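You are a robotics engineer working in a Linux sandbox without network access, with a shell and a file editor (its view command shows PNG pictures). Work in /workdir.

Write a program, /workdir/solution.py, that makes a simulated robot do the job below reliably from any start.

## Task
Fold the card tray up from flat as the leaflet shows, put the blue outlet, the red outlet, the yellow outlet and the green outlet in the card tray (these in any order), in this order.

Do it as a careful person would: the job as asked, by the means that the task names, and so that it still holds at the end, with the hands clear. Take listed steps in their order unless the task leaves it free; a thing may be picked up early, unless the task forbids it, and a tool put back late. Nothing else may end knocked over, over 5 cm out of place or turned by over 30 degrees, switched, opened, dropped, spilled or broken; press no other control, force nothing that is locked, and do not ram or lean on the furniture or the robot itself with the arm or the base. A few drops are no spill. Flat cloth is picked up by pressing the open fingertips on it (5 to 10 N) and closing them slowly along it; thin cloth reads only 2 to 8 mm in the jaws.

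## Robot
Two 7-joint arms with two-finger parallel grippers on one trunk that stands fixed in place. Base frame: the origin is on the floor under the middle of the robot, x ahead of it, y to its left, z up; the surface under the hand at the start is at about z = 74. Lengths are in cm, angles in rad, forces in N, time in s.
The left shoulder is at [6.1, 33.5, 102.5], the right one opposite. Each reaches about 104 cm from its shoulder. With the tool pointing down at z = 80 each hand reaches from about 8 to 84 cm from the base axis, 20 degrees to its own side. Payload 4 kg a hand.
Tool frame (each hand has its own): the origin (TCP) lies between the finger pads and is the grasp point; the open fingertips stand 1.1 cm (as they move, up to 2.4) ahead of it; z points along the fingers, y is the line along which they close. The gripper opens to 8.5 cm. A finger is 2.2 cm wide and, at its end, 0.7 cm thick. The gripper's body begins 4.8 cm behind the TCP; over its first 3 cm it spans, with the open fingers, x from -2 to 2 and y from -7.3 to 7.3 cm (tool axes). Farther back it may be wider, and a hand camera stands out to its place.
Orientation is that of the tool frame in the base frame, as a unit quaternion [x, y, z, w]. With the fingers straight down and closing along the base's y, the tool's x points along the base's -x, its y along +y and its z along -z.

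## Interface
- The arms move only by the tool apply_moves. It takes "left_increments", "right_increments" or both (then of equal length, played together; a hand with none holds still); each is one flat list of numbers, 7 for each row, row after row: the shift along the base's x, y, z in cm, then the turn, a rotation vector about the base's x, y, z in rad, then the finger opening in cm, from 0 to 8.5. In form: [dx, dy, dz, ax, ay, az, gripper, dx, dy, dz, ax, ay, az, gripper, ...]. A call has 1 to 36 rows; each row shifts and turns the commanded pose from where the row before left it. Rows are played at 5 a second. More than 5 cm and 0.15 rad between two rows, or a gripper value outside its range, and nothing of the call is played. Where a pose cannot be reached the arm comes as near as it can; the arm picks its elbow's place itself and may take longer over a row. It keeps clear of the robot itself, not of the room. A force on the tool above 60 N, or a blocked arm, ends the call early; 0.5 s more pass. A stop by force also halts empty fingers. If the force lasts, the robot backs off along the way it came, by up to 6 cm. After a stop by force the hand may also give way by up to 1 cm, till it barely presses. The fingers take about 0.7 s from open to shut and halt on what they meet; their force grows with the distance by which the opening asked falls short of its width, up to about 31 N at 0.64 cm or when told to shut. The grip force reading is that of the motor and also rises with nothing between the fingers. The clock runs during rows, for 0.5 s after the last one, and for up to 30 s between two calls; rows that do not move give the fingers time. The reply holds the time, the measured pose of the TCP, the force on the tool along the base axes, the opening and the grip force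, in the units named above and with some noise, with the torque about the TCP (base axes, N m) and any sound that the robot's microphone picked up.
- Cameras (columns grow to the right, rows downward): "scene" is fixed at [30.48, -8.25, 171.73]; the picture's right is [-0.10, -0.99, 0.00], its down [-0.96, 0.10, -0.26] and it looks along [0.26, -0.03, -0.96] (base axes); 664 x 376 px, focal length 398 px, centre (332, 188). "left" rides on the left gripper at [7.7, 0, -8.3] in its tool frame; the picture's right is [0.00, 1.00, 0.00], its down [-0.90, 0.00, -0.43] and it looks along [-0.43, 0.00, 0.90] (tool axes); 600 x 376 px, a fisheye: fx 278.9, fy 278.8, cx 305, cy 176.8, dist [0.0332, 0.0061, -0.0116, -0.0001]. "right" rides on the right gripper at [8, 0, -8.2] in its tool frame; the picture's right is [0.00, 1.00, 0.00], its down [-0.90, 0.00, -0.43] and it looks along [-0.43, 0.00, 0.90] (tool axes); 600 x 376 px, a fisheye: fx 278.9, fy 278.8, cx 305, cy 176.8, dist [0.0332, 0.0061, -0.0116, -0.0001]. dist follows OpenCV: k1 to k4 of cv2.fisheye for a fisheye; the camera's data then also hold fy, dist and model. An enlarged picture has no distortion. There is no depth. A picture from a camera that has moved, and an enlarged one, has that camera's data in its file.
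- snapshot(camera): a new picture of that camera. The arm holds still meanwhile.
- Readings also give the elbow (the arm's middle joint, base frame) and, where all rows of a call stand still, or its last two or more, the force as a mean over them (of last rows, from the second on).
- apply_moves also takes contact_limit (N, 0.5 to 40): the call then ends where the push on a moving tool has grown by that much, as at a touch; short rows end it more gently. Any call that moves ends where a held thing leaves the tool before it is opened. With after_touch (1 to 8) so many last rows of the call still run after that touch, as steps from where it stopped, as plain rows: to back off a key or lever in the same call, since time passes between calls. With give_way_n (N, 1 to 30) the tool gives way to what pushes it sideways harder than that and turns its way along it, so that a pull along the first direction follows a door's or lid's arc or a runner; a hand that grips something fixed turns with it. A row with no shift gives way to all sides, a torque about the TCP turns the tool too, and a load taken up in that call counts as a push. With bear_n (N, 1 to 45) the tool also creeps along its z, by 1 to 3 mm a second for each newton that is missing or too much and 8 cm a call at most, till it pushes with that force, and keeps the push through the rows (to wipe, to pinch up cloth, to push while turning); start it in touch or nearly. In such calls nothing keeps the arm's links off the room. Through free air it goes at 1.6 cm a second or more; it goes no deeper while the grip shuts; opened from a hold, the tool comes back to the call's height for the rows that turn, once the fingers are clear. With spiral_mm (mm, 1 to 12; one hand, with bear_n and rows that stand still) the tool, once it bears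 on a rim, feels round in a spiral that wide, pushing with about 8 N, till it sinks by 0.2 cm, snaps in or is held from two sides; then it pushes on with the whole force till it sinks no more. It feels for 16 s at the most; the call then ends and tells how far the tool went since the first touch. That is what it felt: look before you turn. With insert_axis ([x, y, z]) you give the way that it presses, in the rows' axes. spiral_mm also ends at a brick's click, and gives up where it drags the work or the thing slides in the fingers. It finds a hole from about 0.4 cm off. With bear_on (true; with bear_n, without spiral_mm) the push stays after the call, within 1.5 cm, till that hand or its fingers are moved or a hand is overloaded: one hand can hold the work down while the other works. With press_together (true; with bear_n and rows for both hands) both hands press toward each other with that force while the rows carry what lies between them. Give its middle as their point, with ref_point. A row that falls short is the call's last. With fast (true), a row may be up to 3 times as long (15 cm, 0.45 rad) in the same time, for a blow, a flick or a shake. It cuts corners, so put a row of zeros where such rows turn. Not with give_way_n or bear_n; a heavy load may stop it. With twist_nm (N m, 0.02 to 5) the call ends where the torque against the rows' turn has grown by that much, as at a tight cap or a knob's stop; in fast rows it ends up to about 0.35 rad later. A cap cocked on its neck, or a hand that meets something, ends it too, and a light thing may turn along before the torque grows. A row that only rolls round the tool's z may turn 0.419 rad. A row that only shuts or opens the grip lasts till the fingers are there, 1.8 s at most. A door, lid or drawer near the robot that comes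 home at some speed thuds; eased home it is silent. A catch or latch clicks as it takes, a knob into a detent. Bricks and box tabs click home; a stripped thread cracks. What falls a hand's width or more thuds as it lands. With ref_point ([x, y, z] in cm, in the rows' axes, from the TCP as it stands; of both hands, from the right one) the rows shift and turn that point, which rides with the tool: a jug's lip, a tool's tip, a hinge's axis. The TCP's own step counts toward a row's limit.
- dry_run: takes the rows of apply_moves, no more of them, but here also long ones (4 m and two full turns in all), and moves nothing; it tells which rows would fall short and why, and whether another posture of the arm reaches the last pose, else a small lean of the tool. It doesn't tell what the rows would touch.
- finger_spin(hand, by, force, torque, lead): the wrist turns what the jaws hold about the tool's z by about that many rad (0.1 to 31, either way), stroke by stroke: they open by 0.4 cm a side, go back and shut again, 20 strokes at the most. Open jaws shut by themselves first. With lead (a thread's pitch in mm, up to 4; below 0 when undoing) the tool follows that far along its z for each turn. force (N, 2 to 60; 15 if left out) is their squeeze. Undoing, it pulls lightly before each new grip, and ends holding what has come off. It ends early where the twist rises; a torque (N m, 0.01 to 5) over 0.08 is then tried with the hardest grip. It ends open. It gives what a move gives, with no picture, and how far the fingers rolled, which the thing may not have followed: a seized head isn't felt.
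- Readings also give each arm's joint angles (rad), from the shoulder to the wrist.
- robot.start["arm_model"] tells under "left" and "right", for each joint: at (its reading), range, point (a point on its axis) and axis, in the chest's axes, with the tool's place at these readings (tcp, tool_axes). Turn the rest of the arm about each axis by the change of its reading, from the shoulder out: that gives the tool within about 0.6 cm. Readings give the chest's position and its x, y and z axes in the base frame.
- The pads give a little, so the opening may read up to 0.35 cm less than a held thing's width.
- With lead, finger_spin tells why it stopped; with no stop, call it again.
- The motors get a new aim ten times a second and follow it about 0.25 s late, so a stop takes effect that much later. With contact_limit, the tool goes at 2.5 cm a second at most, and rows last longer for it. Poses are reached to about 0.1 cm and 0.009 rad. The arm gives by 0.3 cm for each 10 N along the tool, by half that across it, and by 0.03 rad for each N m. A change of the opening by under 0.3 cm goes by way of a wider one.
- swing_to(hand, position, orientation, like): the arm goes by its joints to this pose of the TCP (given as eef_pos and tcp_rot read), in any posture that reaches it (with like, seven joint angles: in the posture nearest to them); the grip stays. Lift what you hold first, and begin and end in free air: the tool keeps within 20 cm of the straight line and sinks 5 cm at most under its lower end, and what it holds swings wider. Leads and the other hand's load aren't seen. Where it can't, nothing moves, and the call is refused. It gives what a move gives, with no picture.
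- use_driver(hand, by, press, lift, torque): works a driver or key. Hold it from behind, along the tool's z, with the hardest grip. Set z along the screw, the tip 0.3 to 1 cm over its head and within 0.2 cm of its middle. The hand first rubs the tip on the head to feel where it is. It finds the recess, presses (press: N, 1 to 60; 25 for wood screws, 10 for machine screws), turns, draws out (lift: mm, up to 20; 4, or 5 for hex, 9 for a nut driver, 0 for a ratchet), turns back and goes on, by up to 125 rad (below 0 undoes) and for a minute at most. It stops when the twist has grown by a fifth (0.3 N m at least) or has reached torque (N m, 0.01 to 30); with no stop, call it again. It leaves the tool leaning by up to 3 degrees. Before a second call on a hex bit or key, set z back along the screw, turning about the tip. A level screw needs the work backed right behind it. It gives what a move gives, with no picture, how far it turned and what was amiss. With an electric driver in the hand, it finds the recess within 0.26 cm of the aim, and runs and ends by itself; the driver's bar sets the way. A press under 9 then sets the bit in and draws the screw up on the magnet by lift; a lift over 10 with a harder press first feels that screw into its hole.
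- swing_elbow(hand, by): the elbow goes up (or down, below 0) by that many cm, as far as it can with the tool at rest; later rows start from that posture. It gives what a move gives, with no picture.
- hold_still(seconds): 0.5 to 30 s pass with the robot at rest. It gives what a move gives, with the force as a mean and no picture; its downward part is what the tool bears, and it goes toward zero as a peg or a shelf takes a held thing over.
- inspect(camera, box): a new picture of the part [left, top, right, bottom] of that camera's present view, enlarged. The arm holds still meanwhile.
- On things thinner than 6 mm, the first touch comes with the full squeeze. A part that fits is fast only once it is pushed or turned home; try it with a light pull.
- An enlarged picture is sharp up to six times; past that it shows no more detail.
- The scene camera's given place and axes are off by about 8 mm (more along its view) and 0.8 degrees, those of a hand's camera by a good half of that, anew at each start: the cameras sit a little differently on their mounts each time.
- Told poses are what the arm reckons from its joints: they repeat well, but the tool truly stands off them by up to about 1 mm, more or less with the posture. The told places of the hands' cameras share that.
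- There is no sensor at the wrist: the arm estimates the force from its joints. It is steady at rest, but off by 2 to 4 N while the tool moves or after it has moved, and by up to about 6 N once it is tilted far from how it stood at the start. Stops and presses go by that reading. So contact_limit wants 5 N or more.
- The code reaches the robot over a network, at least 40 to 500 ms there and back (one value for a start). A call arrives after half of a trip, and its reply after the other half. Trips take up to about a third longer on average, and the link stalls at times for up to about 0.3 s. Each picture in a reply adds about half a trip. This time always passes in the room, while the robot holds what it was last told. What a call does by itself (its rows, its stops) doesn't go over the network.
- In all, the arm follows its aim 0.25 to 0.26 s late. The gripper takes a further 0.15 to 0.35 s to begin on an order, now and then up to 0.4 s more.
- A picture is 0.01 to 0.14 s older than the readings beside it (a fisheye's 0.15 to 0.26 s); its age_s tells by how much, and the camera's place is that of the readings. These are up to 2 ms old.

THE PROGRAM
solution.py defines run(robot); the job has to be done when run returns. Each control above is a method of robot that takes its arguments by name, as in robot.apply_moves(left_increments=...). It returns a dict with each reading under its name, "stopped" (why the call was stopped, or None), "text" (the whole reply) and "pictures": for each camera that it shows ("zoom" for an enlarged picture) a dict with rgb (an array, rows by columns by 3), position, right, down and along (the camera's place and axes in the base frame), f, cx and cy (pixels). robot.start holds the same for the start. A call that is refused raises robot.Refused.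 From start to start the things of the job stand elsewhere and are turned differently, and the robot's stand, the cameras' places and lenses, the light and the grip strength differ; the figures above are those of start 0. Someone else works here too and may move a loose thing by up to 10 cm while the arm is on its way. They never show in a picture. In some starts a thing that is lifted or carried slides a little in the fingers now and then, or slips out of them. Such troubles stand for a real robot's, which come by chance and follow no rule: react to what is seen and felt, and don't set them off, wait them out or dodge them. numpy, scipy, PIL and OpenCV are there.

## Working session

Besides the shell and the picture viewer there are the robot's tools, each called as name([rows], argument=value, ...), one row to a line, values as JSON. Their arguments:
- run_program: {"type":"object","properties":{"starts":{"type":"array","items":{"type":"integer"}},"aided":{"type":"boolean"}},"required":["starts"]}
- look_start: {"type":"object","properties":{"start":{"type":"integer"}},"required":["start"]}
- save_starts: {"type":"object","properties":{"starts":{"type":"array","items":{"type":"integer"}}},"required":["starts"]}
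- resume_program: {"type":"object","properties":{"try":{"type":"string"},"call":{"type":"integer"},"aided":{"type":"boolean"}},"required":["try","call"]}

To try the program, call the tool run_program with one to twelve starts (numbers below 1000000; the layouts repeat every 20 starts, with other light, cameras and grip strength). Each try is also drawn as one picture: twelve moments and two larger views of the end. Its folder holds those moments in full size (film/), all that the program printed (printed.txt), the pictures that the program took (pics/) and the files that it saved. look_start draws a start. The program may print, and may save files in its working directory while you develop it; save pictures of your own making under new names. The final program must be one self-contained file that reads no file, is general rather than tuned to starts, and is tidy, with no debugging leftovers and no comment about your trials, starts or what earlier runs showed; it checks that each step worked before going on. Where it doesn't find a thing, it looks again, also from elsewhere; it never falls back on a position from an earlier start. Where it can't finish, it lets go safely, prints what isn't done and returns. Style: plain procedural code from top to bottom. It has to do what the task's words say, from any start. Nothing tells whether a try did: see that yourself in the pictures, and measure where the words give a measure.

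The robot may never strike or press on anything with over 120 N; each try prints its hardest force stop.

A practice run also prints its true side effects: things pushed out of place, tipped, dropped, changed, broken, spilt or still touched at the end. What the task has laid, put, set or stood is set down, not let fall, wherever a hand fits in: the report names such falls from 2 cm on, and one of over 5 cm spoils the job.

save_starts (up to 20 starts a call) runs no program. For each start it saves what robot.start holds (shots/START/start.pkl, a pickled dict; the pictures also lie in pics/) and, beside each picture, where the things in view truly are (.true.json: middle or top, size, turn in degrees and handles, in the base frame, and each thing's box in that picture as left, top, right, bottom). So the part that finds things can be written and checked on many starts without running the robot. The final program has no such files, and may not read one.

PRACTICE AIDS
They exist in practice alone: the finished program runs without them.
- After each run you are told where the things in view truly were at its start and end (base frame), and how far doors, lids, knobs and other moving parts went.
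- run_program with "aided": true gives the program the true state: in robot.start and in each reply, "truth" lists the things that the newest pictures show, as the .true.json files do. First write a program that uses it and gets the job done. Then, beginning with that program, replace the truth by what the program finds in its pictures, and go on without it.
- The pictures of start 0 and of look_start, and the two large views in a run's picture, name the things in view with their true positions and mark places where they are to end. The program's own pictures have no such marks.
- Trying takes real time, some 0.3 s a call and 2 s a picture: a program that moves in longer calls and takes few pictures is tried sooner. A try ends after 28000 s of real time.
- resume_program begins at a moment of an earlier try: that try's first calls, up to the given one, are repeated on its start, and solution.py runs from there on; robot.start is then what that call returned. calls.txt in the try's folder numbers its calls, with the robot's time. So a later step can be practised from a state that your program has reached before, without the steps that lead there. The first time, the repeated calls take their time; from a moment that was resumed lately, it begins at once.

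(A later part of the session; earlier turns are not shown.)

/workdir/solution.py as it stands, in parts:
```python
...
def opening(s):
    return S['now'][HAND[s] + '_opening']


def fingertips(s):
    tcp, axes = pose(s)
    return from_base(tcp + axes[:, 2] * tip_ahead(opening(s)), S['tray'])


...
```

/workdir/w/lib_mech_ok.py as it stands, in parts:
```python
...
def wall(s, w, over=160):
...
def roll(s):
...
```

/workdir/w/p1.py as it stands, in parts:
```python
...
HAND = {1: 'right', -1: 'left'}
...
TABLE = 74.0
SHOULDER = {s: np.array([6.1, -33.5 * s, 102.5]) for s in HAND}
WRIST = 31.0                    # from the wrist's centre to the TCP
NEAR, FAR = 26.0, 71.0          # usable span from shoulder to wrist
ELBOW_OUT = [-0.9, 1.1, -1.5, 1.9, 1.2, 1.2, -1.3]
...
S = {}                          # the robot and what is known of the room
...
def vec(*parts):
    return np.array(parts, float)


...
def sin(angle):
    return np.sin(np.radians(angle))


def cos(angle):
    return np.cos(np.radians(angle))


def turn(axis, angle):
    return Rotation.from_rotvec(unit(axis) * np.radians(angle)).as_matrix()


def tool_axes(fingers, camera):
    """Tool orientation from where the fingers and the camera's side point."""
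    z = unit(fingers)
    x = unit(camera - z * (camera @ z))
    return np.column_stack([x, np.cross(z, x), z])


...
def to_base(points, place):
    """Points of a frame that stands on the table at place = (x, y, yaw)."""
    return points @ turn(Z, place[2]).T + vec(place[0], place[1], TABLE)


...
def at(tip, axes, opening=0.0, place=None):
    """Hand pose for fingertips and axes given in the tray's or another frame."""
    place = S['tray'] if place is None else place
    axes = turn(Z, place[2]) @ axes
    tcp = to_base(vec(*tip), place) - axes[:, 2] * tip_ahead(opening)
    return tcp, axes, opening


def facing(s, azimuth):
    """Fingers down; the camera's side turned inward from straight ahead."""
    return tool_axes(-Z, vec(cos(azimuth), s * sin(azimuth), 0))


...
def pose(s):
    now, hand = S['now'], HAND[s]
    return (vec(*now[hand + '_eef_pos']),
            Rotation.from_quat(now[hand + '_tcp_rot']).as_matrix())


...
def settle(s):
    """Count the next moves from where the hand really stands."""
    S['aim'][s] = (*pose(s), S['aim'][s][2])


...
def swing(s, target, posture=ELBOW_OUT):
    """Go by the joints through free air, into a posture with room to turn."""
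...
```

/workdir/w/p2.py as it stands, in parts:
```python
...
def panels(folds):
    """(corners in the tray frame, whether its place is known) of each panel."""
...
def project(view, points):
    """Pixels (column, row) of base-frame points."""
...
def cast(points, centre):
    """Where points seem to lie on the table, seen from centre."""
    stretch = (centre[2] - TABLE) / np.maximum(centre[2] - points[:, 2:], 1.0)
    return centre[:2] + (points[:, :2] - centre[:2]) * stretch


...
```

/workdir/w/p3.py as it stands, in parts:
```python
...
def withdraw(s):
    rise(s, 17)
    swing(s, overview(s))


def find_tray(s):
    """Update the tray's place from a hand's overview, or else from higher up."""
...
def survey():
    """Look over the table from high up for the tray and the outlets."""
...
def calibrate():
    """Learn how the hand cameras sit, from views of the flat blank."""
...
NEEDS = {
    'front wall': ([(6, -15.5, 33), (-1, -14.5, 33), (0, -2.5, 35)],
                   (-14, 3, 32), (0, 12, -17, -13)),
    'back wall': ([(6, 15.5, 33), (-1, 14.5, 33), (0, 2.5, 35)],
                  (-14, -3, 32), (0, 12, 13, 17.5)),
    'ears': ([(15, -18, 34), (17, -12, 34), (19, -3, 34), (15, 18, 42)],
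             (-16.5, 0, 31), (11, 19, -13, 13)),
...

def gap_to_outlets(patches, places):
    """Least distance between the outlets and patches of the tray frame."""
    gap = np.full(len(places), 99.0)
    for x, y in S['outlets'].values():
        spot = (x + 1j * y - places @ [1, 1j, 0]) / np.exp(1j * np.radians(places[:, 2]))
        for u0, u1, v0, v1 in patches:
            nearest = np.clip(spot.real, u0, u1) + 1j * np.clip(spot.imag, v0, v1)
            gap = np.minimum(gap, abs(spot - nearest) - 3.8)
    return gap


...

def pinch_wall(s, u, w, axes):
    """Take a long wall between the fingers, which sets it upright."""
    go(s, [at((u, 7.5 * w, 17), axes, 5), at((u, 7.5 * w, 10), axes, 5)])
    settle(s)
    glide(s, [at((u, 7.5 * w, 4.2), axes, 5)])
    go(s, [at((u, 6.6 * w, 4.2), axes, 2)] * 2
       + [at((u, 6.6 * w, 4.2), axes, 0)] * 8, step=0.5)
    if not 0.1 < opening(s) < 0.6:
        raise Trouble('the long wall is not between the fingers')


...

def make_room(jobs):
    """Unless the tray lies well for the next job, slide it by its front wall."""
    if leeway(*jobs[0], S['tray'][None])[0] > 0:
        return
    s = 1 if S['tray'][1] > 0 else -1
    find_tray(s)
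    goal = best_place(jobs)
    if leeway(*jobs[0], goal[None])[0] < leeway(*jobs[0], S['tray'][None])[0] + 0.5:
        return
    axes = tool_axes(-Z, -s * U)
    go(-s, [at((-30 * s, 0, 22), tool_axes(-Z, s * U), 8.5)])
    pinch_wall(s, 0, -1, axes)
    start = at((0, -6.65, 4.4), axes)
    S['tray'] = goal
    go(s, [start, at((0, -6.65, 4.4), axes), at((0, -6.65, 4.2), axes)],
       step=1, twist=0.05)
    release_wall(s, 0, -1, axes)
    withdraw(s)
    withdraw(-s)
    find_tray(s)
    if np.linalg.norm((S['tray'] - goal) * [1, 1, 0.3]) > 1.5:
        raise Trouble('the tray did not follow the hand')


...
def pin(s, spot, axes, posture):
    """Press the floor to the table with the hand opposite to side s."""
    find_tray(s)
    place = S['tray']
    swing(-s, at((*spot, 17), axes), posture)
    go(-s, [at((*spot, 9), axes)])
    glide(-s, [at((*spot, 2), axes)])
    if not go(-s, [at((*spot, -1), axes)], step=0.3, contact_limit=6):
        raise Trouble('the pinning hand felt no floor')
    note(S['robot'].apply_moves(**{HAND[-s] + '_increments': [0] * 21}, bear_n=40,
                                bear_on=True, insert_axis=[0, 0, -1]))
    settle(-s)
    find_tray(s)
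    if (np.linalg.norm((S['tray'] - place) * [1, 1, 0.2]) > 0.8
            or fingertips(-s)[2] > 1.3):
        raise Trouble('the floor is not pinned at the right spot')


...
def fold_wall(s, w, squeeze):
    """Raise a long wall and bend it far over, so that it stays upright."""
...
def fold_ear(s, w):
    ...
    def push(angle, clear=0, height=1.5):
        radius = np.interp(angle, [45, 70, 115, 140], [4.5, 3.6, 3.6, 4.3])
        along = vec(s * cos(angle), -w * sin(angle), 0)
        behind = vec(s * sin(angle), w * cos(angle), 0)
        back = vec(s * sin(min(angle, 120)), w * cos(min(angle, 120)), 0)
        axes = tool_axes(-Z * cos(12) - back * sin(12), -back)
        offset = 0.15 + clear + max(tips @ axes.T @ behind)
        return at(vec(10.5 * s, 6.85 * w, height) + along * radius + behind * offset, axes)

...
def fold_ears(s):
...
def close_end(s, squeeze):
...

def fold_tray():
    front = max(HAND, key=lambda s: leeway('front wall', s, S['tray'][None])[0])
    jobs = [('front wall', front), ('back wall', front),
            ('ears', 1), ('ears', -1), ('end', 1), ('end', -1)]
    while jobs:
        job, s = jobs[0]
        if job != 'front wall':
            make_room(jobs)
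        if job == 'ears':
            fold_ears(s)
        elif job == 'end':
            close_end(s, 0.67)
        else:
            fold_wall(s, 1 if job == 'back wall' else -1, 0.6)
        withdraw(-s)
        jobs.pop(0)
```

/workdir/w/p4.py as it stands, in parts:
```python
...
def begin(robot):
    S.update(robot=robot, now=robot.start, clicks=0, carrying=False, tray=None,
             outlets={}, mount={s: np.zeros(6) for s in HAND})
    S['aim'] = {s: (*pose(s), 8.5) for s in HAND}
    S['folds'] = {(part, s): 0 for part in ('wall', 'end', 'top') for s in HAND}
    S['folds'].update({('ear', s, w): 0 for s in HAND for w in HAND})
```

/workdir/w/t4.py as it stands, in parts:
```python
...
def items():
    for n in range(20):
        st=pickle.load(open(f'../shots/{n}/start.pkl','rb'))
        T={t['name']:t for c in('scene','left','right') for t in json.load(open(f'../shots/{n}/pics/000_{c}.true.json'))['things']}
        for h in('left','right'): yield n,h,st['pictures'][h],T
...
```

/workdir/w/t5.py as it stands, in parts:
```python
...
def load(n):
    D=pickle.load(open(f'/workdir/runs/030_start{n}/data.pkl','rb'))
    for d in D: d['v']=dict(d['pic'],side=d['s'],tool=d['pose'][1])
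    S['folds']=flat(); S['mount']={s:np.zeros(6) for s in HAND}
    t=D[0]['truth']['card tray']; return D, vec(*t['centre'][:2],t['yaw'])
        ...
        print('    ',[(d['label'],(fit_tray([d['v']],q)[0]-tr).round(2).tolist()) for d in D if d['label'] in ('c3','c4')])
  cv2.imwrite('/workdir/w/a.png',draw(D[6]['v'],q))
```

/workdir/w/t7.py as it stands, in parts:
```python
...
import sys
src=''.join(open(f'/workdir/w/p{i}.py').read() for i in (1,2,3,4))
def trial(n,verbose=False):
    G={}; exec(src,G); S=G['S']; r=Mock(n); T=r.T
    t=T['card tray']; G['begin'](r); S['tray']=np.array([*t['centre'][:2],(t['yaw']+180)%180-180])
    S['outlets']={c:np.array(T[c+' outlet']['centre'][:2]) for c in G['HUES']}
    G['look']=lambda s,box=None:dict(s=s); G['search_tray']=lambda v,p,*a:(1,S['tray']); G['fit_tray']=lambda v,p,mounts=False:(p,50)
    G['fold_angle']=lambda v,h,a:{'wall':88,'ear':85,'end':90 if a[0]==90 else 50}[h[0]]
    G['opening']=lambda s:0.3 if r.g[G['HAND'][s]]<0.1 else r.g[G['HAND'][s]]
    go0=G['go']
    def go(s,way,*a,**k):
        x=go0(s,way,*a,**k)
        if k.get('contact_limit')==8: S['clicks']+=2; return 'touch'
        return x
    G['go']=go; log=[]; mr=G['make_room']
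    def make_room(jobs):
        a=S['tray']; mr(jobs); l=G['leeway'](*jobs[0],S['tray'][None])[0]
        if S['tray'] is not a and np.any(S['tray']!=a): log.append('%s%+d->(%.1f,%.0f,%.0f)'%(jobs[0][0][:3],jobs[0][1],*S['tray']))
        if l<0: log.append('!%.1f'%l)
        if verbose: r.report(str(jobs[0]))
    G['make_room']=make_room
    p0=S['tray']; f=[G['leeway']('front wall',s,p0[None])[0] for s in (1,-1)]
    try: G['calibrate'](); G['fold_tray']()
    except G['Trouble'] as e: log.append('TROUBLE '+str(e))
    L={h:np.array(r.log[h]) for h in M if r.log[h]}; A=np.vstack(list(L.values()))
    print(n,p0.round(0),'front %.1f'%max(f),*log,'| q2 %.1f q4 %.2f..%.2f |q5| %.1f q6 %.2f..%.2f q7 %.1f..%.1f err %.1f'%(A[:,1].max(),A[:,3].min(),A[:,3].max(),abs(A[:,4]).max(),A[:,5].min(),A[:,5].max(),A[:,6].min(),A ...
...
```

```bash
cd /workdir/w; python3 - <<'E'
s=open('p3.py').read()
a=s.index('def gap_to_outlets'); b=s.index('def pinch_wall')
s=s[:a]+'''def laid_out(points, places):
    """Points of the tray frame as x + iy in the base frame, for many places."""
    flat = np.array(points)[:, :2] @ [1, 1j]
    return (places @ [1, 1j, 0])[:, None] + np.outer(
        np.exp(1j * np.radians(places[:, 2])), flat)


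def spare_reach(s, wrists, places):
    """How many cm an arm has to spare, near or far, with its wrist at these points."""
    wrists = np.array(wrists)
    span = np.hypot(abs(laid_out(wrists, places) - SHOULDER[s] @ [1, 1j, 0]),
                    TABLE + wrists[:, 2] - SHOULDER[s][2])
    return np.minimum(span.min(1) - NEAR, FAR - span.max(1))


def job_reach(job, s, places):
    worker, pinner, _ = NEEDS[job]
    return np.minimum(spare_reach(s, np.multiply(worker, [s, 1, 1]), places),
                      spare_reach(-s, np.multiply([pinner], [s, 1, 1]), places))


def gap_to_outlets(places, patches=()):
    """Least distance of the outlets from the card and from these patches."""
    patches = [*patches] + [(min(part[:, 0]), max(part[:, 0]), min(part[:, 1]),
                             max(part[:, 1])) for part, _ in panels(S['folds'])]
    gap = np.full(len(places), 99.0)
    for x, y in S['outlets'].values():
        spot = (x + 1j * y - places @ [1, 1j, 0]) / np.exp(1j * np.radians(places[:, 2]))
        for u0, u1, v0, v1 in patches:
            nearest = np.clip(spot.real, u0, u1) + 1j * np.clip(spot.imag, v0, v1)
            gap = np.minimum(gap, abs(spot - nearest) - 3.8)
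    return gap


def leeway(job, s, places):
    """By how many cm each place of the tray suits a job (below 0: it does not)."""
    u0, u1, v0, v1 = NEEDS[job][2]
    u0, u1 = sorted((s * u0, s * u1))
    corners = np.vstack([part for part, _ in panels(S['folds'])])
    lying = laid_out(corners[(corners[:, 2] < 0.01) & (corners[:, 1] > -6.9)], places)
    fingers = laid_out([(u0, v0), (u0, v1), (u1, v0), (u1, v1)], places)
    spare = [job_reach(job, s, places),
             gap_to_outlets(places, [(u0, u1, v0, v1)]) - 0.3,
             lying.real.min(1) - S['table'][0],
             lying.imag.min(1) - S['table'][1] + 1]
    if job == 'end':
        spare.append(fingers.imag.min(1) - S['table'][1] - 1)
    if job != 'back wall':
        spare.append((20 - abs(places[:, 2] + 90)) / 5)
    if S['outlets']:        # the leaflet stands behind the row of outlets
        row = np.median([x for x, _ in S['outlets'].values()])
        spare.append(row - fingers.real.max(1))
    return np.min(spare, 0)


def best_place(jobs):
    """A place near by that suits the first job, and the later ones if it can."""
    here = S['tray']
    x, y, yaw = np.meshgrid(here[0] + np.arange(-12, 12.1, 0.5),
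                            here[1] + np.arange(-15, 16), np.arange(-105, -74, 5))
    places = np.column_stack([x.ravel(), y.ravel(), yaw.ravel()])
    way = np.min([gap_to_outlets(here + k * (places - here))
                  for k in (0.15, 0.3, 0.5, 0.75)], 0)
    worth = 2 * np.minimum(way, np.minimum(gap_to_outlets(here[None]), 0.5))
    for (job, sides), weight in zip(jobs, [4] + [0.5] * len(jobs)):
        spare = np.max([leeway(job, s, places) for s in sides], 0)
        worth += weight * np.clip(spare, -0.5 if weight < 1 else None, 1)
    worth -= 0.08 * np.linalg.norm((places - here) * [1, 1, 0.3], axis=1)
    return places[worth.argmax()]


'''+s[b:]
a=s.index('def make_room'); b=s.index("    start = at((0, -6.65, 4.4)")
s=s[:a]+'''def make_room(jobs):
    """Unless the tray lies well for the next job, slide it by its front wall."""
    def spare(place):
        return max(leeway(jobs[0][0], s, place[None])[0] for s in jobs[0][1])

    if spare(S['tray']) > 0:
        return
    goal = best_place(jobs)
    if spare(goal) < spare(S['tray']) + 0.4:
        return
    ends = np.array([S['tray'], goal])
    s = max(HAND, key=lambda s: spare_reach(s, [(0, -7.5, 37)], ends).min())
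    aside = s * (max(s * ends[:, 1]) + 32)
    swing(-s, (vec(44, aside, 100), facing(-s, 0), 8.5))
    find_tray(s)
    axes = tool_axes(-Z, -s * U)
    pinch_wall(s, 0, -1, axes)
'''+s[b:]
s=s.replace("""    'ears': ([(15, -18, 34), (17, -12, 34), (19, -3, 34), (15, 18, 42)],""","""    'ears': ([(15, -13.7, 35), (19.5, -9.5, 34), (19, -3, 34), (15, 14, 50)],""")
s=s.replace("""        axes = tool_axes(-Z * cos(12) - back * sin(12), -back)
""","""        lean = np.interp(angle, [0, 45], [4, 12])
        axes = tool_axes(-Z * cos(lean) - back * sin(lean), -back)
""")
a=s.index('def fold_tray')
s=s[:a]+'''def fold_tray():
    jobs = [('front wall', (1, -1)), ('back wall', (1, -1)),
            ('ears', (1,)), ('ears', (-1,)), ('end', (1,)), ('end', (-1,))]
    while jobs:
        job, sides = jobs[0]
        if job == 'front wall':
            s = max(sides, key=lambda s: job_reach(job, s, S['tray'][None])[0])
        else:
            make_room(jobs)
            s = max(sides, key=lambda s: leeway(job, s, S['tray'][None])[0]
                    + 0.01 * job_reach(job, s, S['tray'][None])[0])
        if job == 'ears':
            fold_ears(s)
        elif job == 'end':
            close_end(s, 0.67)
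        else:
            fold_wall(s, 1 if job == 'back wall' else -1, 0.6)
        withdraw(-s)
        jobs.pop(0)


'''
open('p3.py','w').write(s)
s=open('p1.py').read().replace("NEAR, FAR = 26.0, 71.0","NEAR, FAR = 25.4, 71.0"); open('p1.py','w').write(s)
s=open('t7.py').read()
s=s.replace("l=G['leeway'](*jobs[0],S['tray'][None])[0]","l=max(G['leeway'](jobs[0][0],s,S['tray'][None])[0] for s in jobs[0][1])").replace("jobs[0][1],*S","jobs[0][1][0],*S").replace("G['leeway']('front wall'","G['job_reach']('front wall'")
open('t7.py','w').write(s)
E
(python3 t7.py 0 1 2 3 4 5 6 7 8 9 > /tmp/a.txt 2>&1 &  python3 t7.py 10 11 12 13 14 15 16 17 18 19 > /tmp/b.txt 2>&1; wait); cat /tmp/a.txt /tmp/b.txt; python3 t7.py 9
```

```text
0 [ 49.  -6. -57.] front 12.5 bac+1->(48.2,1,-75) | q2 1.4 q4 0.82..2.23 |q5| 1.5 q6 0.25..1.83 q7 -2.9..2.7 err 0.0
1 [ 41.  14. -77.] front 10.2 ear-1->(45.4,17,-90) | q2 1.5 q4 0.86..2.41 |q5| 1.5 q6 0.10..1.91 q7 -2.8..2.4 err 0.0
2 [ 44.   2. -97.] front 12.7 bac+1->(41.4,7,-90) | q2 1.4 q4 1.25..2.45 |q5| 1.6 q6 0.27..1.82 q7 -2.8..2.1 err 0.0
3 [ 43.   2. -69.] front 11.8 bac+1->(42.7,3,-80) end+1->(42.7,8,-80) | q2 1.4 q4 1.12..2.40 |q5| 1.6 q6 0.14..1.82 q7 -2.8..2.3 err 0.0
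4 [ 38.   2. -70.] front 10.3 ear+1->(42.5,8,-90) | q2 1.4 q4 1.20..2.44 |q5| 1.6 q6 0.31..1.81 q7 -2.8..2.2 err 0.0
5 [ 40.  -9. -72.] front 16.9 end+1->(39.4,-3,-75) | q2 1.4 q4 1.13..2.40 |q5| 1.5 q6 -0.01..1.85 q7 -3.1..2.5 err 0.0
6 [  46.   19. -106.] front 6.0 bac+1->(43.7,16,-105) | q2 1.4 q4 0.66..2.33 |q5| 1.5 q6 0.25..1.87 q7 -3.1..2.6 err 0.0
7 [ 59.   8. -93.] front 9.6 bac+1->(54.7,9,-95) end+1->(54.7,14,-90) | q2 1.5 q4 0.48..2.05 |q5| 1.5 q6 0.60..1.83 q7 -2.6..2.6 err 0.0
8 [ 39.   3. -58.] front 12.1 bac+1->(39.1,5,-75) ear-1->(43.6,5,-75) end+1->(42.1,10,-75) | q2 1.4 q4 1.16..2.43 |q5| 1.6 q6 -0.08..1.81 q7 -3.0..2.3 err 0.0
9 [ 40.  -1. -98.] front 8.9 end+1->(40.1,5,-90) | q2 1.4 q4 1.28..2.42 |q5| 1.6 q6 0.09..1.81 q7 -2.9..2.2 err 0.0
10 [ 40.  -6. -74.] front 16.7 end+1->(40.4,0,-75) | q2 1.4 q4 1.16..2.38 |q5| 1.6 q6 -0.01..1.84 q7 -3.1..2.4 err 0.0
11 [ 42.  -4. -56.] front 18.6 ear+1->(42.1,3,-75) | q2 1.4 q4 1.08..2.44 |q5| 1.6 q6 0.04..1.83 q7 -3.0..2.5 err 0.0
12 [ 48. -12. -88.] front 10.2 bac+1->(45.9,-6,-90) | q2 1.4 q4 0.74..2.32 |q5| 1.5 q6 0.40..1.86 q7 -2.7..2.2 err 0.0
13 [ 38.  -1. -96.] front 7.3 end+1->(37.9,5,-90) | q2 1.4 q4 1.34..2.47 |q5| 1.7 q6 0.05..1.80 q7 -2.8..2.1 err 0.0
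14 [  46.   -6. -118.] front 13.1 bac+1->(37.4,-0,-90) | q2 1.4 q4 1.25..2.44 |q5| 1.6 q6 0.13..1.82 q7 -2.7..2.4 err 0.0
15 [ 43.  -4. -87.] front 13.2 bac+1->(41.8,2,-90) | q2 1.4 q4 1.05..2.38 |q5| 1.6 q6 0.27..1.83 q7 -2.7..2.1 err 0.0
16 [  43.  -10. -117.] front 9.2 ear+1->(42.7,-2,-105) | q2 1.4 q4 1.08..2.40 |q5| 1.6 q6 0.06..1.84 q7 -3.0..2.4 err 0.0
17 [ 43.   4. -69.] front 10.9 bac+1->(39.8,4,-95) end+1->(39.8,10,-90) | q2 1.4 q4 1.17..2.43 |q5| 1.6 q6 0.15..1.81 q7 -2.9..2.2 err 0.0
18 [ 43.  20. -95.] front 6.8 bac+1->(37.6,27,-90) ear-1->(40.6,27,-100) | q2 1.5 q4 0.55..2.40 |q5| 1.5 q6 0.41..1.91 q7 -3.1..2.6 err 0.0
19 [ 37.   7. -66.] front 5.3 ear+1->(45.3,13,-90) | q2 1.4 q4 0.94..2.41 |q5| 1.5 q6 0.44..1.80 q7 -2.8..2.3 err 0.0
('back wall', (1, -1)) l q2 1.4 q4 1.71..1.94 q5 0.6..1.3 q6 0.92..1.81 q7 -1.4..1.8 elbow |y| 42..49 z 112 err 0.0
('back wall', (1, -1)) r q2 1.4 q4 1.80..2.20 q5 0.5..1.3 q6 0.86..1.80 q7 -2.3..1.3 elbow |y| 20..51 z 112 err 0.0
('ears', (1,)) l q2 1.2 q4 1.84..2.05 q5 1.0..1.4 q6 0.81..1.41 q7 -1.6..0.4 elbow |y| 42..50 z 117 err 0.0
('ears', (1,)) r q2 1.3 q4 1.28..2.01 q5 0.9..1.2 q6 1.28..1.57 q7 -1.7..0.0 elbow |y| 31..51 z 115 err 0.0
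('ears', (-1,)) l q2 0.9 q4 1.83..1.99 q5 0.4..1.0 q6 0.35..1.41 q7 -2.5..0.4 elbow |y| 36..49 z 128 err 0.0
('ears', (-1,)) r q2 1.2 q4 1.53..2.42 q5 0.8..1.6 q6 0.59..1.57 q7 -2.3..1.8 elbow |y| 33..51 z 116 err 0.0
('end', (1,)) l q2 1.3 q4 1.31..2.34 q5 0.8..1.5 q6 0.65..1.65 q7 -1.9..2.2 elbow |y| 37..61 z 115 err 0.0
('end', (1,)) r q2 1.1 q4 1.58..2.16 q5 0.4..1.1 q6 0.09..1.41 q7 -2.9..0.1 elbow |y| 23..51 z 123 err 0.0
('end', (-1,)) l q2 0.9 q4 1.97..2.14 q5 0.4..0.9 q6 0.22..1.39 q7 -2.6..0.3 elbow |y| 39..55 z 128 err 0.0
('end', (-1,)) r q2 1.3 q4 1.60..2.12 q5 0.6..1.3 q6 0.73..1.47 q7 -1.5..0.4 elbow |y| 28..52 z 116 err 0.0
9 [ 40.  -1. -98.] front 8.9 end+1->(40.1,5,-90) | q2 1.3 q4 1.83..2.12 |q5| 1.4 q6 0.25..1.49 q7 -2.8..0.6 err 0.0
```

```bash
cd /workdir/w; cat > e.py <<'E'


# ======================================================== dev harness
import pickle, base64, traceback, time
np.set_printoptions(suppress=True, precision=2, linewidth=200)
RESUME = None
DEV = dict(n=0, T={}, fresh=set(), views=[], states=[], F=0)
class Proxy:
    def __init__(s, r): s.r = r; s.start = r.start; s.Refused = r.Refused; s.take(r.start)
    def take(s, x):
        DEV['fresh'] = {t['name'] for t in x.get('truth') or []}
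        for t in x.get('truth') or []: DEV['T'][t['name']] = t
    def __getattr__(s, k):
        def f(**a):
            DEV['n'] += 1
            x = getattr(s.r, k)(**a); s.take(x)
            if x.get('stopped') and 'as much as' not in x['stopped']: print('   [%d] STOP' % DEV['n'], x['stopped'][:90])
            for l in x['text'].split('\n'):
                if l.startswith('heard') or 'out of reach' in l or 'fell short' in l: print('   [%d]' % DEV['n'], l[:150])
            return x
        return f
def short(n): return ''.join(w[0] for w in n.split()[2:]).upper()
def truth_line():
    T = DEV['T']; t = T.get('card tray')
    if not t: return ''
    e = S['tray'] - vec(*t['centre'][:2], t['yaw']); e[2] = (e[2] + 90) % 180 - 90
    return 'err%s%s ' % (e.round(2).tolist(), '' if 'card tray' in DEV['fresh'] else '?') + ' '.join('%s=%.0f' % (short(n), T[n]['now']) for n in sorted(T) if 'now' in T[n] and n in DEV['fresh'] and abs(T[n]['now']) > 0.5)
def wrap(name, before=None, after=None):
    f = globals()[name]
    def g(*a, **k):
        if before: before(*a, **k)
        r = f(*a, **k)
        if after: after(r, *a, **k)
        return r
    globals()[name] = g
def keep(v, *a, **k):
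    DEV['views'].append(dict(v, n=DEV['n'], truth=dict(DEV['T']), folds=dict(S['folds']), tray=S['tray'], mount=dict(S['mount']), rgb=cv2.imencode('.png', v['rgb'])[1]))
def check(label):
    DEV['states'].append((DEV['n'], label, pickle.dumps({k: v for k, v in S.items() if k not in ('robot', 'now')})))
    print('== [%d] t=%.0f' % (DEV['n'], S['now']['clock']), label)
wrap('look', after=keep)
wrap('find_tray', after=lambda r, s: print('  see%+d' % s, S['tray'].round(1).tolist(), truth_line()))
wrap('fold_angle', after=lambda r, v, h, a: print('   angle', h, r))
wrap('calibrate', after=lambda r: print('  cal', S['mount'][1], S['mount'][-1], truth_line()))
for nm in ('fold_wall', 'fold_ears', 'close_end', 'raise_end', 'roll_end', 'make_room', 'stow'):
    if nm in globals(): wrap(nm, before=lambda *a, nm=nm: check(nm + str(a if nm != 'make_room' else a[0][0])))
wrap('pinch_wall', after=lambda r, *a: print('   pinch', opening(a[0])))
wrap('pin', after=lambda r, s, *a: print('   pinned', fingertips(-s), np.round(S['now'][HAND[-s] + '_joint angles'], 1).tolist()))
def truth_outlets(view):
    for c in HUES:
        if c + ' outlet' in DEV['T']: S['outlets'][c] = vec(*DEV['T'][c + ' outlet']['centre'][:2])
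final_run = globals().get('run')
def run(robot):
    robot = Proxy(robot)
    try:
        begin(robot)
        if RESUME:
            DEV['n'] = RESUME[0]; S.update(pickle.loads(base64.b64decode(RESUME[1])))
        dev_main(robot)
    except Exception:
        print(traceback.format_exc()[-700:])
    pickle.dump(dict(views=DEV['views'], states=DEV['states']), open('dev.pkl', 'wb'))
E
cat > m.py <<'E'
def dev_main(robot):
    globals()['note_outlets'] = truth_outlets
    survey(); calibrate(); fold_tray()
E
cat > mk.sh <<'E'
cd /workdir
if [ "$1" = final ]; then cat w/p[1-4].py > solution.py; else cat w/p[1-4].py w/e.py w/m.py > solution.py; fi
if [ -n "$2" ]; then python3 - $1 $2 <<'P'
import pickle,sys,base64,glob
st=[x for x in pickle.load(open(glob.glob('runs/%s*/dev.pkl'%sys.argv[1])[0],'rb'))['states'] if x[0]==int(sys.argv[2])][-1]
print(st[:2]); open('solution.py','a').write('\nRESUME=(%d,%r)\n'%(st[0],base64.b64encode(st[2]).decode()))
P
fi
python3 -c "import ast;ast.parse(open('solution.py').read())"
E
sh mk.sh; cd ..
```

```text
(no output)
```

run_program(starts=[39], aided=true)

```text
start 39: the program ran to its end; ended at 149 s after 79 calls; force stops 0; side effects: none; picture: runs/031_start39/film.png
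truly, at the start (base frame, cm): card tray middle [36.8, 7.4, 74.1], turned -66.0 degrees; blue outlet middle [62.3, 17.2, 76.9], turned 44.0 degrees; card tray inside top [37.2, 7.5, 74.3], turned -66.0 degrees; red outlet middle [64.7, 31.6, 76.9], turned -84.0 degrees; yellow outlet middle [65.3, -2.1, 76.9], turned 97.0 degrees; green outlet middle [68.2, -11.2, 76.9], turned 4.0 degrees; card tray right wall top middle [44.1, -9.1, 74.1], turned to 0.0 degrees (shut 90.0, open 0.0); card tray right outer wall middle [42.6, -5.7, 74.1], turned to 0.0 degrees (shut 90.0, open 0.0); card tray right inner wall middle [45.5, -12.5, 74.1], turned to 0.0 degrees (shut 90.0, open 0.0); card tray right back ear middle [51.3, -1.0, 74.1], turned to 0.0 degrees (shut 90.0, open 0.0); card tray right front ear middle [33.2, -9.0, 74.1], turned to 0.0 degrees (shut 90.0, open 0.0); card tray left back ear middle [40.5, 23.7, 74.1], turned to 0.0 degrees (shut 90.0, open 0.0); card tray back wall middle [46.1, 11.4, 74.1], turned to 0.0 degrees (shut 90.0, open 0.0); card tray front wall middle [27.6, 3.4, 74.1], turned to 0.0 degrees (shut 90.0, open 0.0); card tray left outer wall middle [31.1, 20.4, 74.1], turned to 0.0 degrees (shut 90.0, open 0.0); card tray left wall top middle [29.6, 23.9, 74.1], turned to 0.0 degrees (shut 90.0, open 0.0)
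truly, at the end (base frame, cm): card tray middle [37.1, 7.7, 74.1], turned -67.0 degrees; blue outlet middle [62.3, 17.2, 76.9], turned 44.0 degrees; card tray inside top [37.5, 7.9, 74.3], turned -67.0 degrees; red outlet middle [64.7, 31.6, 76.9], turned -84.0 degrees; yellow outlet middle [65.3, -2.1, 76.9], turned 97.0 degrees; green outlet middle [68.2, -11.2, 76.9], turned 4.0 degrees; card tray right outer wall middle [42.7, -5.4, 74.2], turned to 0.0 degrees (shut 90.0, open 0.0); card tray right front ear middle [35.3, -7.6, 77.4], turned to -15.8 degrees (shut 90.0, open 0.0); card tray right back ear middle [51.5, -0.8, 74.2], turned to 0.0 degrees (shut 90.0, open 0.0); card tray front wall middle [30.9, 5.1, 77.6], turned to 87.7 degrees (shut 90.0, open 0.0); card tray left front ear middle [24.9, 17.1, 77.4], turned to -15.8 degrees (shut 90.0, open 0.0); card tray right wall top middle [44.1, -8.8, 74.2], turned to -0.0 degrees (shut 90.0, open 0.0); card tray left wall top middle [30.1, 24.3, 74.2], turned to -0.0 degrees (shut 90.0, open 0.0); card tray left inner wall middle [28.7, 27.7, 74.2], turned to -0.0 degrees (shut 90.0, open 0.0); card tray left outer wall middle [31.6, 20.9, 74.2], turned to 0.0 degrees (shut 90.0, open 0.0); card tray back wall middle [46.4, 11.7, 74.2], turned to 0.0 degrees (shut 90.0, open 0.0)
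truly, parts that move: card tray right wall top turns from 90 (shut) to 0 (open) degrees: 0 at the start, 0 to 0 on the way, -0 at the end; card tray right outer wall turns from 90 (shut) to 0 (open) degrees: 0 at the start, 0 to 0 on the way, 0 at the end; card tray right inner wall turns from 90 (shut) to 0 (open) degrees: 0 at the start, 0 to 0 on the way, -0 at the end; card tray right back ear turns from 90 (shut) to 0 (open) degrees: 0 at the start, 0 to 0 on the way, 0 at the end; card tray right front ear turns from 90 (shut) to 0 (open) degrees: 0 at the start, -34.1 to 0 on the way, -15.8 at the end; card tray left back ear turns from 90 (shut) to 0 (open) degrees: 0 at the start, 0 to 0 on the way, 0 at the end; card tray back wall turns from 90 (shut) to 0 (open) degrees: 0 at the start, 0 to 0 on the way, 0 at the end; card tray front wall turns from 90 (shut) to 0 (open) degrees: 0 at the start, 0 to 148.6 on the way, 87.7 at the end
  cal [ 0.37  0.11 -0.06  0.46 -0.44  0.2 ] [ 0.01  0.31  0.13 -0.38 -0.18  0.06] err[0.16, -0.08, -0.27] 
== [48] t=73 fold_wall(-1, -1, 0.6)
  see-1 [36.9, 7.3, -66.3] err[0.15, -0.12, -0.31] 
  see-1 [37.0, 7.3, -66.3] err[0.1, -0.1, -0.25] 
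   pinned [2.48 2.93 0.28] [0.0, 1.2, -1.2, 1.7, 1.1, 0.9, -1.1]
  see-1 [37.3, 7.7, -66.9] err[0.18, -0.11, 0.05] FW=88 LFE=-16 RFE=-16
   angle ('wall', -1) 84
main(robot)
    ~~~~~~~~^^^^^^^
  File "solution.py", line 917, in dev_main
    survey(); calibrate(); fold_tray()
                           ~~~~~~~~~^^
  File "solution.py", line 833, in fold_tray
    withdraw(-s)
    ~~~~~~~~^^^^
  File "solution.py", line 422, in withdraw
    rise(s, 17)
    ~~~~^^^^^^^
  File "solution.py", line 179, in rise
    shift(s, axes[:, 2] * missing / axes[2, 2])
    ~~~~~^^^^^^^^^^^^^^^^^^^^^^^^^^^^^^^^^^^^^^
  File "solution.py", line 171, in shift
    return go(s, [(tcp + by, axes, grip)], **options)
  File "solution.py", line 146, in go
    raise Trouble('the %s hand fell short of its aim' % HAND[s])
<run_path>.Trouble: the right hand fell short of its aim
```

```bash
cd /workdir; tail -4 runs/031_start39/calls.txt | cut -c1-330; grep -n "bear_n" runs/031_start39/calls.txt | cut -c1-400; ls runs/031_start39; ls runs/031_start39/film | head -3
```

```text
76 145.3 s apply_moves
77 146.3 s hold_still
78 146.4 s snapshot
79 148.5 s apply_moves
calls.txt
dev.pkl
film
film.png
pics
printed.txt
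solution.py
00_0s.png
01_15s.png
02_30s.png
```

```bash
cd /workdir/w; python3 - <<'E'
s=open('p3.py').read()
s=s.replace("""    settle(-s)
    find_tray(s)
""","""    tcp, axes = pose(-s)
    S['aim'][-s] = (tcp - 1.5 * Z, axes, 0)        # the push is aimed into the table
    find_tray(s)
""")
open('p3.py','w').write(s)
s=open('e.py').read()
s=s.replace("def truth_outlets","""def offs(r, s, *a, **k):
    d = pose(s)[0] - S['aim'][s][0]
    if np.linalg.norm(d) > 0.45: print('   [%d] off%+d' % (DEV['n'], s), (d @ turn(Z, S['tray'][2])).round(1), 'F', (vec(*S['now'][HAND[s] + '_ft_force']) @ turn(Z, S['tray'][2])).round(0))
wrap('go', after=offs)
def truth_outlets""").replace("print(traceback.format_exc()[-700:])","e = traceback.format_exc().split('\\n'); print([l.split(' in ')[-1] for l in e if 'File' in l], e[-2])")
open('e.py','w').write(s)
E
sh mk.sh 031 48
```

```text
(48, 'fold_wall(-1, -1, 0.6)')
```

resume_program(try="031_start39", call=48, aided=true)

```text
start 39: the program ran to its end; ended at 638 s after 239 calls; force stops 0; side effects: shelf tray is still touched; picture: runs/032_start39/film.png
truly, at the start (base frame, cm): card tray middle [36.8, 7.4, 74.1], turned -66.0 degrees; blue outlet middle [62.3, 17.2, 76.9], turned 44.0 degrees; card tray inside top [37.2, 7.5, 74.3], turned -66.0 degrees; red outlet middle [64.7, 31.6, 76.9], turned -84.0 degrees; yellow outlet middle [65.3, -2.1, 76.9], turned 97.0 degrees; green outlet middle [68.2, -11.2, 76.9], turned 4.0 degrees; card tray right wall top middle [44.1, -9.1, 74.1], turned to 0.0 degrees (shut 90.0, open 0.0); card tray right outer wall middle [42.6, -5.7, 74.1], turned to 0.0 degrees (shut 90.0, open 0.0); card tray right inner wall middle [45.5, -12.5, 74.1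], turned to 0.0 degrees (shut 90.0, open 0.0); card tray right back ear middle [51.3, -1.0, 74.1], turned to 0.0 degrees (shut 90.0, open 0.0); card tray right front ear middle [33.2, -9.0, 74.1], turned to 0.0 degrees (shut 90.0, open 0.0); card tray left back ear middle [40.5, 23.7, 74.1], turned to 0.0 degrees (shut 90.0, open 0.0); card tray back wall middle [46.1, 11.4, 74.1], turned to 0.0 degrees (shut 90.0, open 0.0); card tray front wall middle [27.6, 3.4, 74.1], turned to 0.0 degrees (shut 90.0, open 0.0); card tray left outer wall middle [31.1, 20.4, 74.1], turned to 0.0 degrees (shut 90.0, open 0.0); card tray left wall top middle [29.6, 23.9, 74.1], turned to 0.0 degrees (shut 90.0, open 0.0)
truly, at the end (base frame, cm): card tray middle [46.1, 14.0, 74.1], turned -90.0 degrees; blue outlet middle [62.3, 17.2, 76.9], turned 44.0 degrees; card tray inside top [46.5, 14.0, 74.3], turned -90.0 degrees; red outlet middle [64.7, 31.6, 76.9], turned -84.0 degrees; yellow outlet middle [65.3, -2.1, 76.9], turned 97.0 degrees; green outlet middle [68.2, -11.2, 76.9], turned 4.0 degrees; card tray left back ear middle [50.0, 24.7, 77.6], turned to 86.3 degrees (shut 90.0, open 0.0); card tray left front ear middle [42.2, 24.8, 77.7], turned to 84.9 degrees (shut 90.0, open 0.0); card tray back wall middle [53.0, 14.0, 77.6], turned to 87.2 degrees (shut 90.0, open 0.0); card tray front wall middle [39.2, 14.0, 77.6], turned to 85.4 degrees (shut 90.0, open 0.0); card tray left outer wall middle [46.2, 28.2, 74.2], turned to 0.1 degrees (shut 90.0, open 0.0); card tray right inner wall middle [46.1, -4.6, 81.4], turned to 1.4 degrees (shut 90.0, open 0.0); card tray left wall top middle [46.2, 32.0, 74.2], turned to -0.0 degrees (shut 90.0, open 0.0); card tray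 right wall top middle [46.1, -2.7, 78.2], turned to 23.1 degrees (shut 90.0, open 0.0); card tray right back ear middle [49.9, 3.2, 77.6], turned to 84.7 degrees (shut 90.0, open 0.0); card tray right front ear middle [42.2, 3.2, 77.7], turned to 83.6 degrees (shut 90.0, open 0.0)
truly, parts that move: card tray right wall top turns from 90 (shut) to 0 (open) degrees: 0 at the start, 0 to 47 on the way, 23.1 at the end; card tray right outer wall turns from 90 (shut) to 0 (open) degrees: 0 at the start, 0 to 74.2 on the way, 33.8 at the end; card tray right inner wall turns from 90 (shut) to 0 (open) degrees: 0 at the start, 0 to 13 on the way, 1.4 at the end; card tray right back ear turns from 90 (shut) to 0 (open) degrees: 0 at the start, -42.6 to 144.3 on the way, 84.7 at the end; card tray right front ear turns from 90 (shut) to 0 (open) degrees: 0 at the start, -28.9 to 142.5 on the way, 83.6 at the end; card tray left back ear turns from 90 (shut) to 0 (open) degrees: 0 at the start, -42.6 to 147.5 on the way, 86.3 at the end; card tray back wall turns from 90 (shut) to 0 (open) degrees: 0 at the start, 0 to 150.7 on the way, 87.2 at the end; card tray front wall turns from 90 (shut) to 0 (open) degrees: 0 at the start, 0 to 147.4 on the way, 85.4 at the end
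-0. -1.]
== [129] t=235 make_room('back wall', (1, -1))
== [129] t=235 fold_wall(-1, 1, 0.6)
  see-1 [37.3, 7.6, -66.9] err[0.16, -0.12, 0.13] LFE=-13 RFE=-13
  see-1 [37.3, 7.6, -66.9] err[0.16, -0.1, 0.13] FW=87 LFE=-13 RFE=-13
   pinned [ 2.53 -3.03  0.25] [-0.0, 1.2, -1.2, 1.9, 1.1, 0.7, -1.2]
   [147] off-1 [-0.1  0.5  0.1] F [-0. 11.  0.]
   [148] off-1 [-0.2  0.5  0.1] F [-3. 11. -1.]
   [149] off-1 [-0.3  0.5  0. ] F [-2.  9. -3.]
   [151] off-1 [0.4 0.5 0.6] F [ 5. 11. 12.]
  see-1 [37.4, 7.8, -66.4] err[0.28, -0.08, 0.59] BW=89 FW=87 LBE=-20 LFE=-13 RBE=-20 RFE=-13
   angle ('wall', 1) 84
== [162] t=314 make_room('ears', (1,))
  see+1 [37.2, 7.8, -66.7] err[0.11, -0.0, 0.28] BW=89 FW=87 LBE=-20 RBE=-20 RFE=-13
   pinch 0.29
  see+1 [45.6, 13.8, -90.2] err[0.07, -0.03, -0.18] LBE=-20 LFE=-13 RBE=-20 RFE=-13
== [179] t=346 fold_ears(1,)
  see+1 [45.7, 13.8, -90.4] err[0.16, -0.05, -0.41] LBE=-20 LFE=-13 RBE=-20 RFE=-13
  see+1 [45.7, 13.7, -90.5] err[0.18, -0.05, -0.45] BW=88 FW=87 LBE=-20 LFE=-13 RBE=-20 RFE=-13
   pinned [-3.97 -0.02  0.61] [-0.5, 0.9, -0.8, 2.0, 0.6, 0.4, -2.2]
  see+1 [45.8, 13.7, -90.6] err[0.07, -0.02, 0.45] BW=84 FW=82 LBE=-20 LFE=-13 RBE=85 RFE=84
   angle ('ear', 1, -1) 85
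   angle ('ear', 1, 1) 85
== [213] t=451 make_room('ears', (-1,))
== [213] t=451 fold_ears(-1,)
  see-1 [45.7, 13.7, -90.6] err[0.05, -0.15, 0.39] LBE=-20 LFE=-13 RBE=85 RFE=84
  see-1 [45.8, 13.7, -90.6] err[0.12, -0.1, 0.43] BW=84 FW=82 LFE=-13 RBE=85 RFE=84
   pinned [ 3.98 -0.08  0.62] [0.3, 1.0, -0.7, 1.7, 0.5, 0.4, -2.7]
  see-1 [46.0, 14.0, -90.3] err[0.14, -0.14, -0.3] BW=84 FW=82 LBE=86 LFE=85 RBE=85 RFE=83
   angle ('ear', -1, -1) 85
   angle ('ear', -1, 1) 85
   [245] off+1 [-0.   0.  -0.9] F [-0. -0. -2.]
== [247] t=554 make_room('end', (1,))
== [247] t=554 close_end(1, 0.67)
  see+1 [46.0, 14.0, -90.2] err[0.11, -0.05, -0.24] LBE=86 LFE=85 RBE=85 RFE=83
  see+1 [46.0, 14.0, -90.3] err[0.12, -0.02, -0.25] BW=84 FW=82 LBE=86 LFE=85 RBE=85 RFE=83
   pinned [-3.94 -0.03  0.59] [-0.5, 0.9, -0.8, 2.0, 0.6, 0.4, -2.2]
   pinch 0.29
   pinch 0.29
  see+1 [46.1, 13.9, -90.4] err[0.06, 0.03, -0.35] BW=90 FW=88 LBE=86 LFE=85 RBE=85 RFE=83
== [272] t=606 raise_end(1, 0.67)
   [276] off+1 [ 0.6 -0.   0. ] F [12. -2.  3.]
   [277] off+1 [ 0.6 -0.  -0. ] F [11.  1.  1.]
   [278] off+1 [ 0.8  0.1 -0.1] F [13. -1.  2.]
   angle ('end', 1) 16
['run', 'dev_main', 'fold_tray', 'g', 'close_end', 'g', 'raise_end'] <run_path>.Trouble: the end flap did not come up
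```

```bash
cd /workdir
grep -h -i "flap\|^over\|^roll" runs/024_start13/printed.txt runs/028_start13/printed.txt | cut -c1-260 | head -8; head -12 runs/032_start39/printed.txt | cut -c1-160
cat > w/dv.py <<'E'
import pickle,glob,sys
exec(''.join(open(f'/workdir/w/p{i}.py').read() for i in (1,2,3,4)))
np.set_printoptions(suppress=True,precision=2,linewidth=200)
def views(run):
    V_=pickle.load(open(glob.glob(f'/workdir/runs/{run}*/dev.pkl')[0],'rb'))['views']
    for v in V_: v['rgb']=cv2.imdecode(v['rgb'],1); v.pop('card',None)
    return V_
def use(v): S.update(folds=dict(v['folds']),tray=v['tray'],mount=v['mount'])
def draw(v,k=1):
    im=cv2.resize(v['rgb'][:,:,::-1].copy(),None,fx=k,fy=k)
    if S['tray'] is not None:
      for c,known in panels(S['folds']):
        P=to_base(c,S['tray']); ring=cv2.convexHull(cast(P,eye(v)[0]).astype(np.float32),returnPoints=False).ravel()
        pts=np.vstack([np.linspace(P[i],P[j],8) for i,j in zip(ring,np.roll(ring,-1))])
        cv2.polylines(im,[((project(v,pts)+.5)*k).astype(np.int32)],True,(255,0,0) if known else (0,0,255),1)
    cv2.putText(im,str(v['n']),(40,20),0,0.6,(0,0,255),2)
    return im
def sheet(ims,cols=2,out='/workdir/w/a.png'):
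    ims=[cv2.resize(i,ims[0].shape[1::-1]) for i in ims]
    while len(ims)%cols: ims.append(0*ims[0])
    cv2.imwrite(out,np.vstack([np.hstack(ims[i:i+cols]) for i in range(0,len(ims),cols)]))
E
cd w; python3 - <<'E'
from dv import *
Vs=views('032'); ims=[]
for i in (5,9,10): use(Vs[i]); ims.append(draw(Vs[i]))
v=Vs[-1]; use(v); S['folds']['end',1]=34; S['folds']['top',1]=12; ims.append(draw(v)); sheet(ims)
E
```

```text
flap t=243 r[ 9.54  2.24 11.76] e[-0.03 -0.11  0.12] F[1.5 2.6 0.6] | [41.7, -0.3, 74.1] -90.0 0 BW=87 FW=81 LBE=-14 LFE=-14 RBE=88 RFE=86 RIW=10 ROW=75 RWT=47
flap t=248 | [41.7, -0.3, 74.1] -90.0 0 BW=87 FW=81 LBE=-14 LFE=-14 RBE=85 RFE=86 RIW=1 RWT=24
over t=260 r[10.28 -0.04  8.83] e[ 0.08 -0.06  0.06] F[2.1 0.5 2.8] | [41.7, -0.3, 74.1] -90.0 0 BW=86 FW=81 LBE=-14 LFE=-14 RBE=90 RFE=92 RIW=10 ROW=90 RWT=49
roll (6.2, 5.75, 5.1, 12) t=265 r[ 8.66 -0.09  5.38] e[-0.02 -0.1   0.16] F[-0.2  1.8  1.4] | [41.8, -0.3, 74.1] -90.0 0 BW=86 FW=84 LBE=-14 LFE=-14 RBE=89 RFE=92 RIW=19 ROW=89 RWT=88
roll (7.1, 4.2, 4, 10) t=268 r[9.15 0.01 3.99] e[0.07 0.01 0.14] F[ 1.5 -0.2  3.1] | [41.8, -0.3, 74.1] -90.0 0 BW=86 FW=86 LBE=-14 LFE=-14 RBE=89 RFE=89 RIW=32 ROW=89 RWT=98
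roll (8.5, 3.0, 2.45, 5) t=272 r[9.88 0.03 2.92] e[0.15 0.03 0.02] F[0.6 1.1 3. ] | [41.8, -0.4, 74.1] -90.0 0 BW=86 FW=86 LBE=-14 LFE=-14 RBE=90 RFE=90 RIW=60 ROW=89 RWT=98
roll (9.5, 2.5, 1.5, 0) t=274 r[10.    0.01  2.77] e[-0.23  0.01  0.25] F[-3.9  1.   7.5] | [41.8, -0.4, 74.1] -90.0 0 BW=86 FW=86 LBE=-14 LFE=-14 RBE=90 RFE=90 RIW=65 ROW=89 RWT=97
roll (10.2, 2.5, 0.5, 0) t=275 r[10.04  0.01  2.78] e[-0.38  0.01  0.26] F[-6.3  0.4  8.9] | [41.8, -0.4, 74.1] -90.0 0 BW=86 FW=86 LBE=-14 LFE=-14 RBE=90 RFE=90 RIW=69 ROW=89 RWT=94
  cal [ 0.37  0.12 -0.07  0.47 -0.43  0.19] [ 0.07  0.31  0.14 -0.37 -0.26  0.06] err[0.16, -0.08, -0.27] 
== [96] t=154 fold_wall(-1, -1, 0.6)
  see-1 [37.0, 7.3, -66.3] err[0.16, -0.11, -0.34] 
  see-1 [37.0, 7.3, -66.3] err[0.06, -0.1, -0.3] 
   pinned [2.46 2.95 0.29] [0.0, 1.2, -1.2, 1.7, 1.1, 0.8, -1.1]
   [118] off-1 [ 0.7 -0.4  0.6] F [ 6. -8. 14.]
  see-1 [37.3, 7.6, -66.9] err[0.17, -0.17, 0.12] FW=87 LFE=-13 RFE=-13
   angle ('wall', -1) 84
   [127] off+1 [ 0.   0.  -0.7] F [-1. -0. -1.]
== [129] t=235 make_room('back wall', (1, -1))
== [129] t=235 fold_wall(-1, 1, 0.6)
  see-1 [37.3, 7.6, -66.9] err[0.16, -0.12, 0.13] LFE=-13 RFE=-13
```

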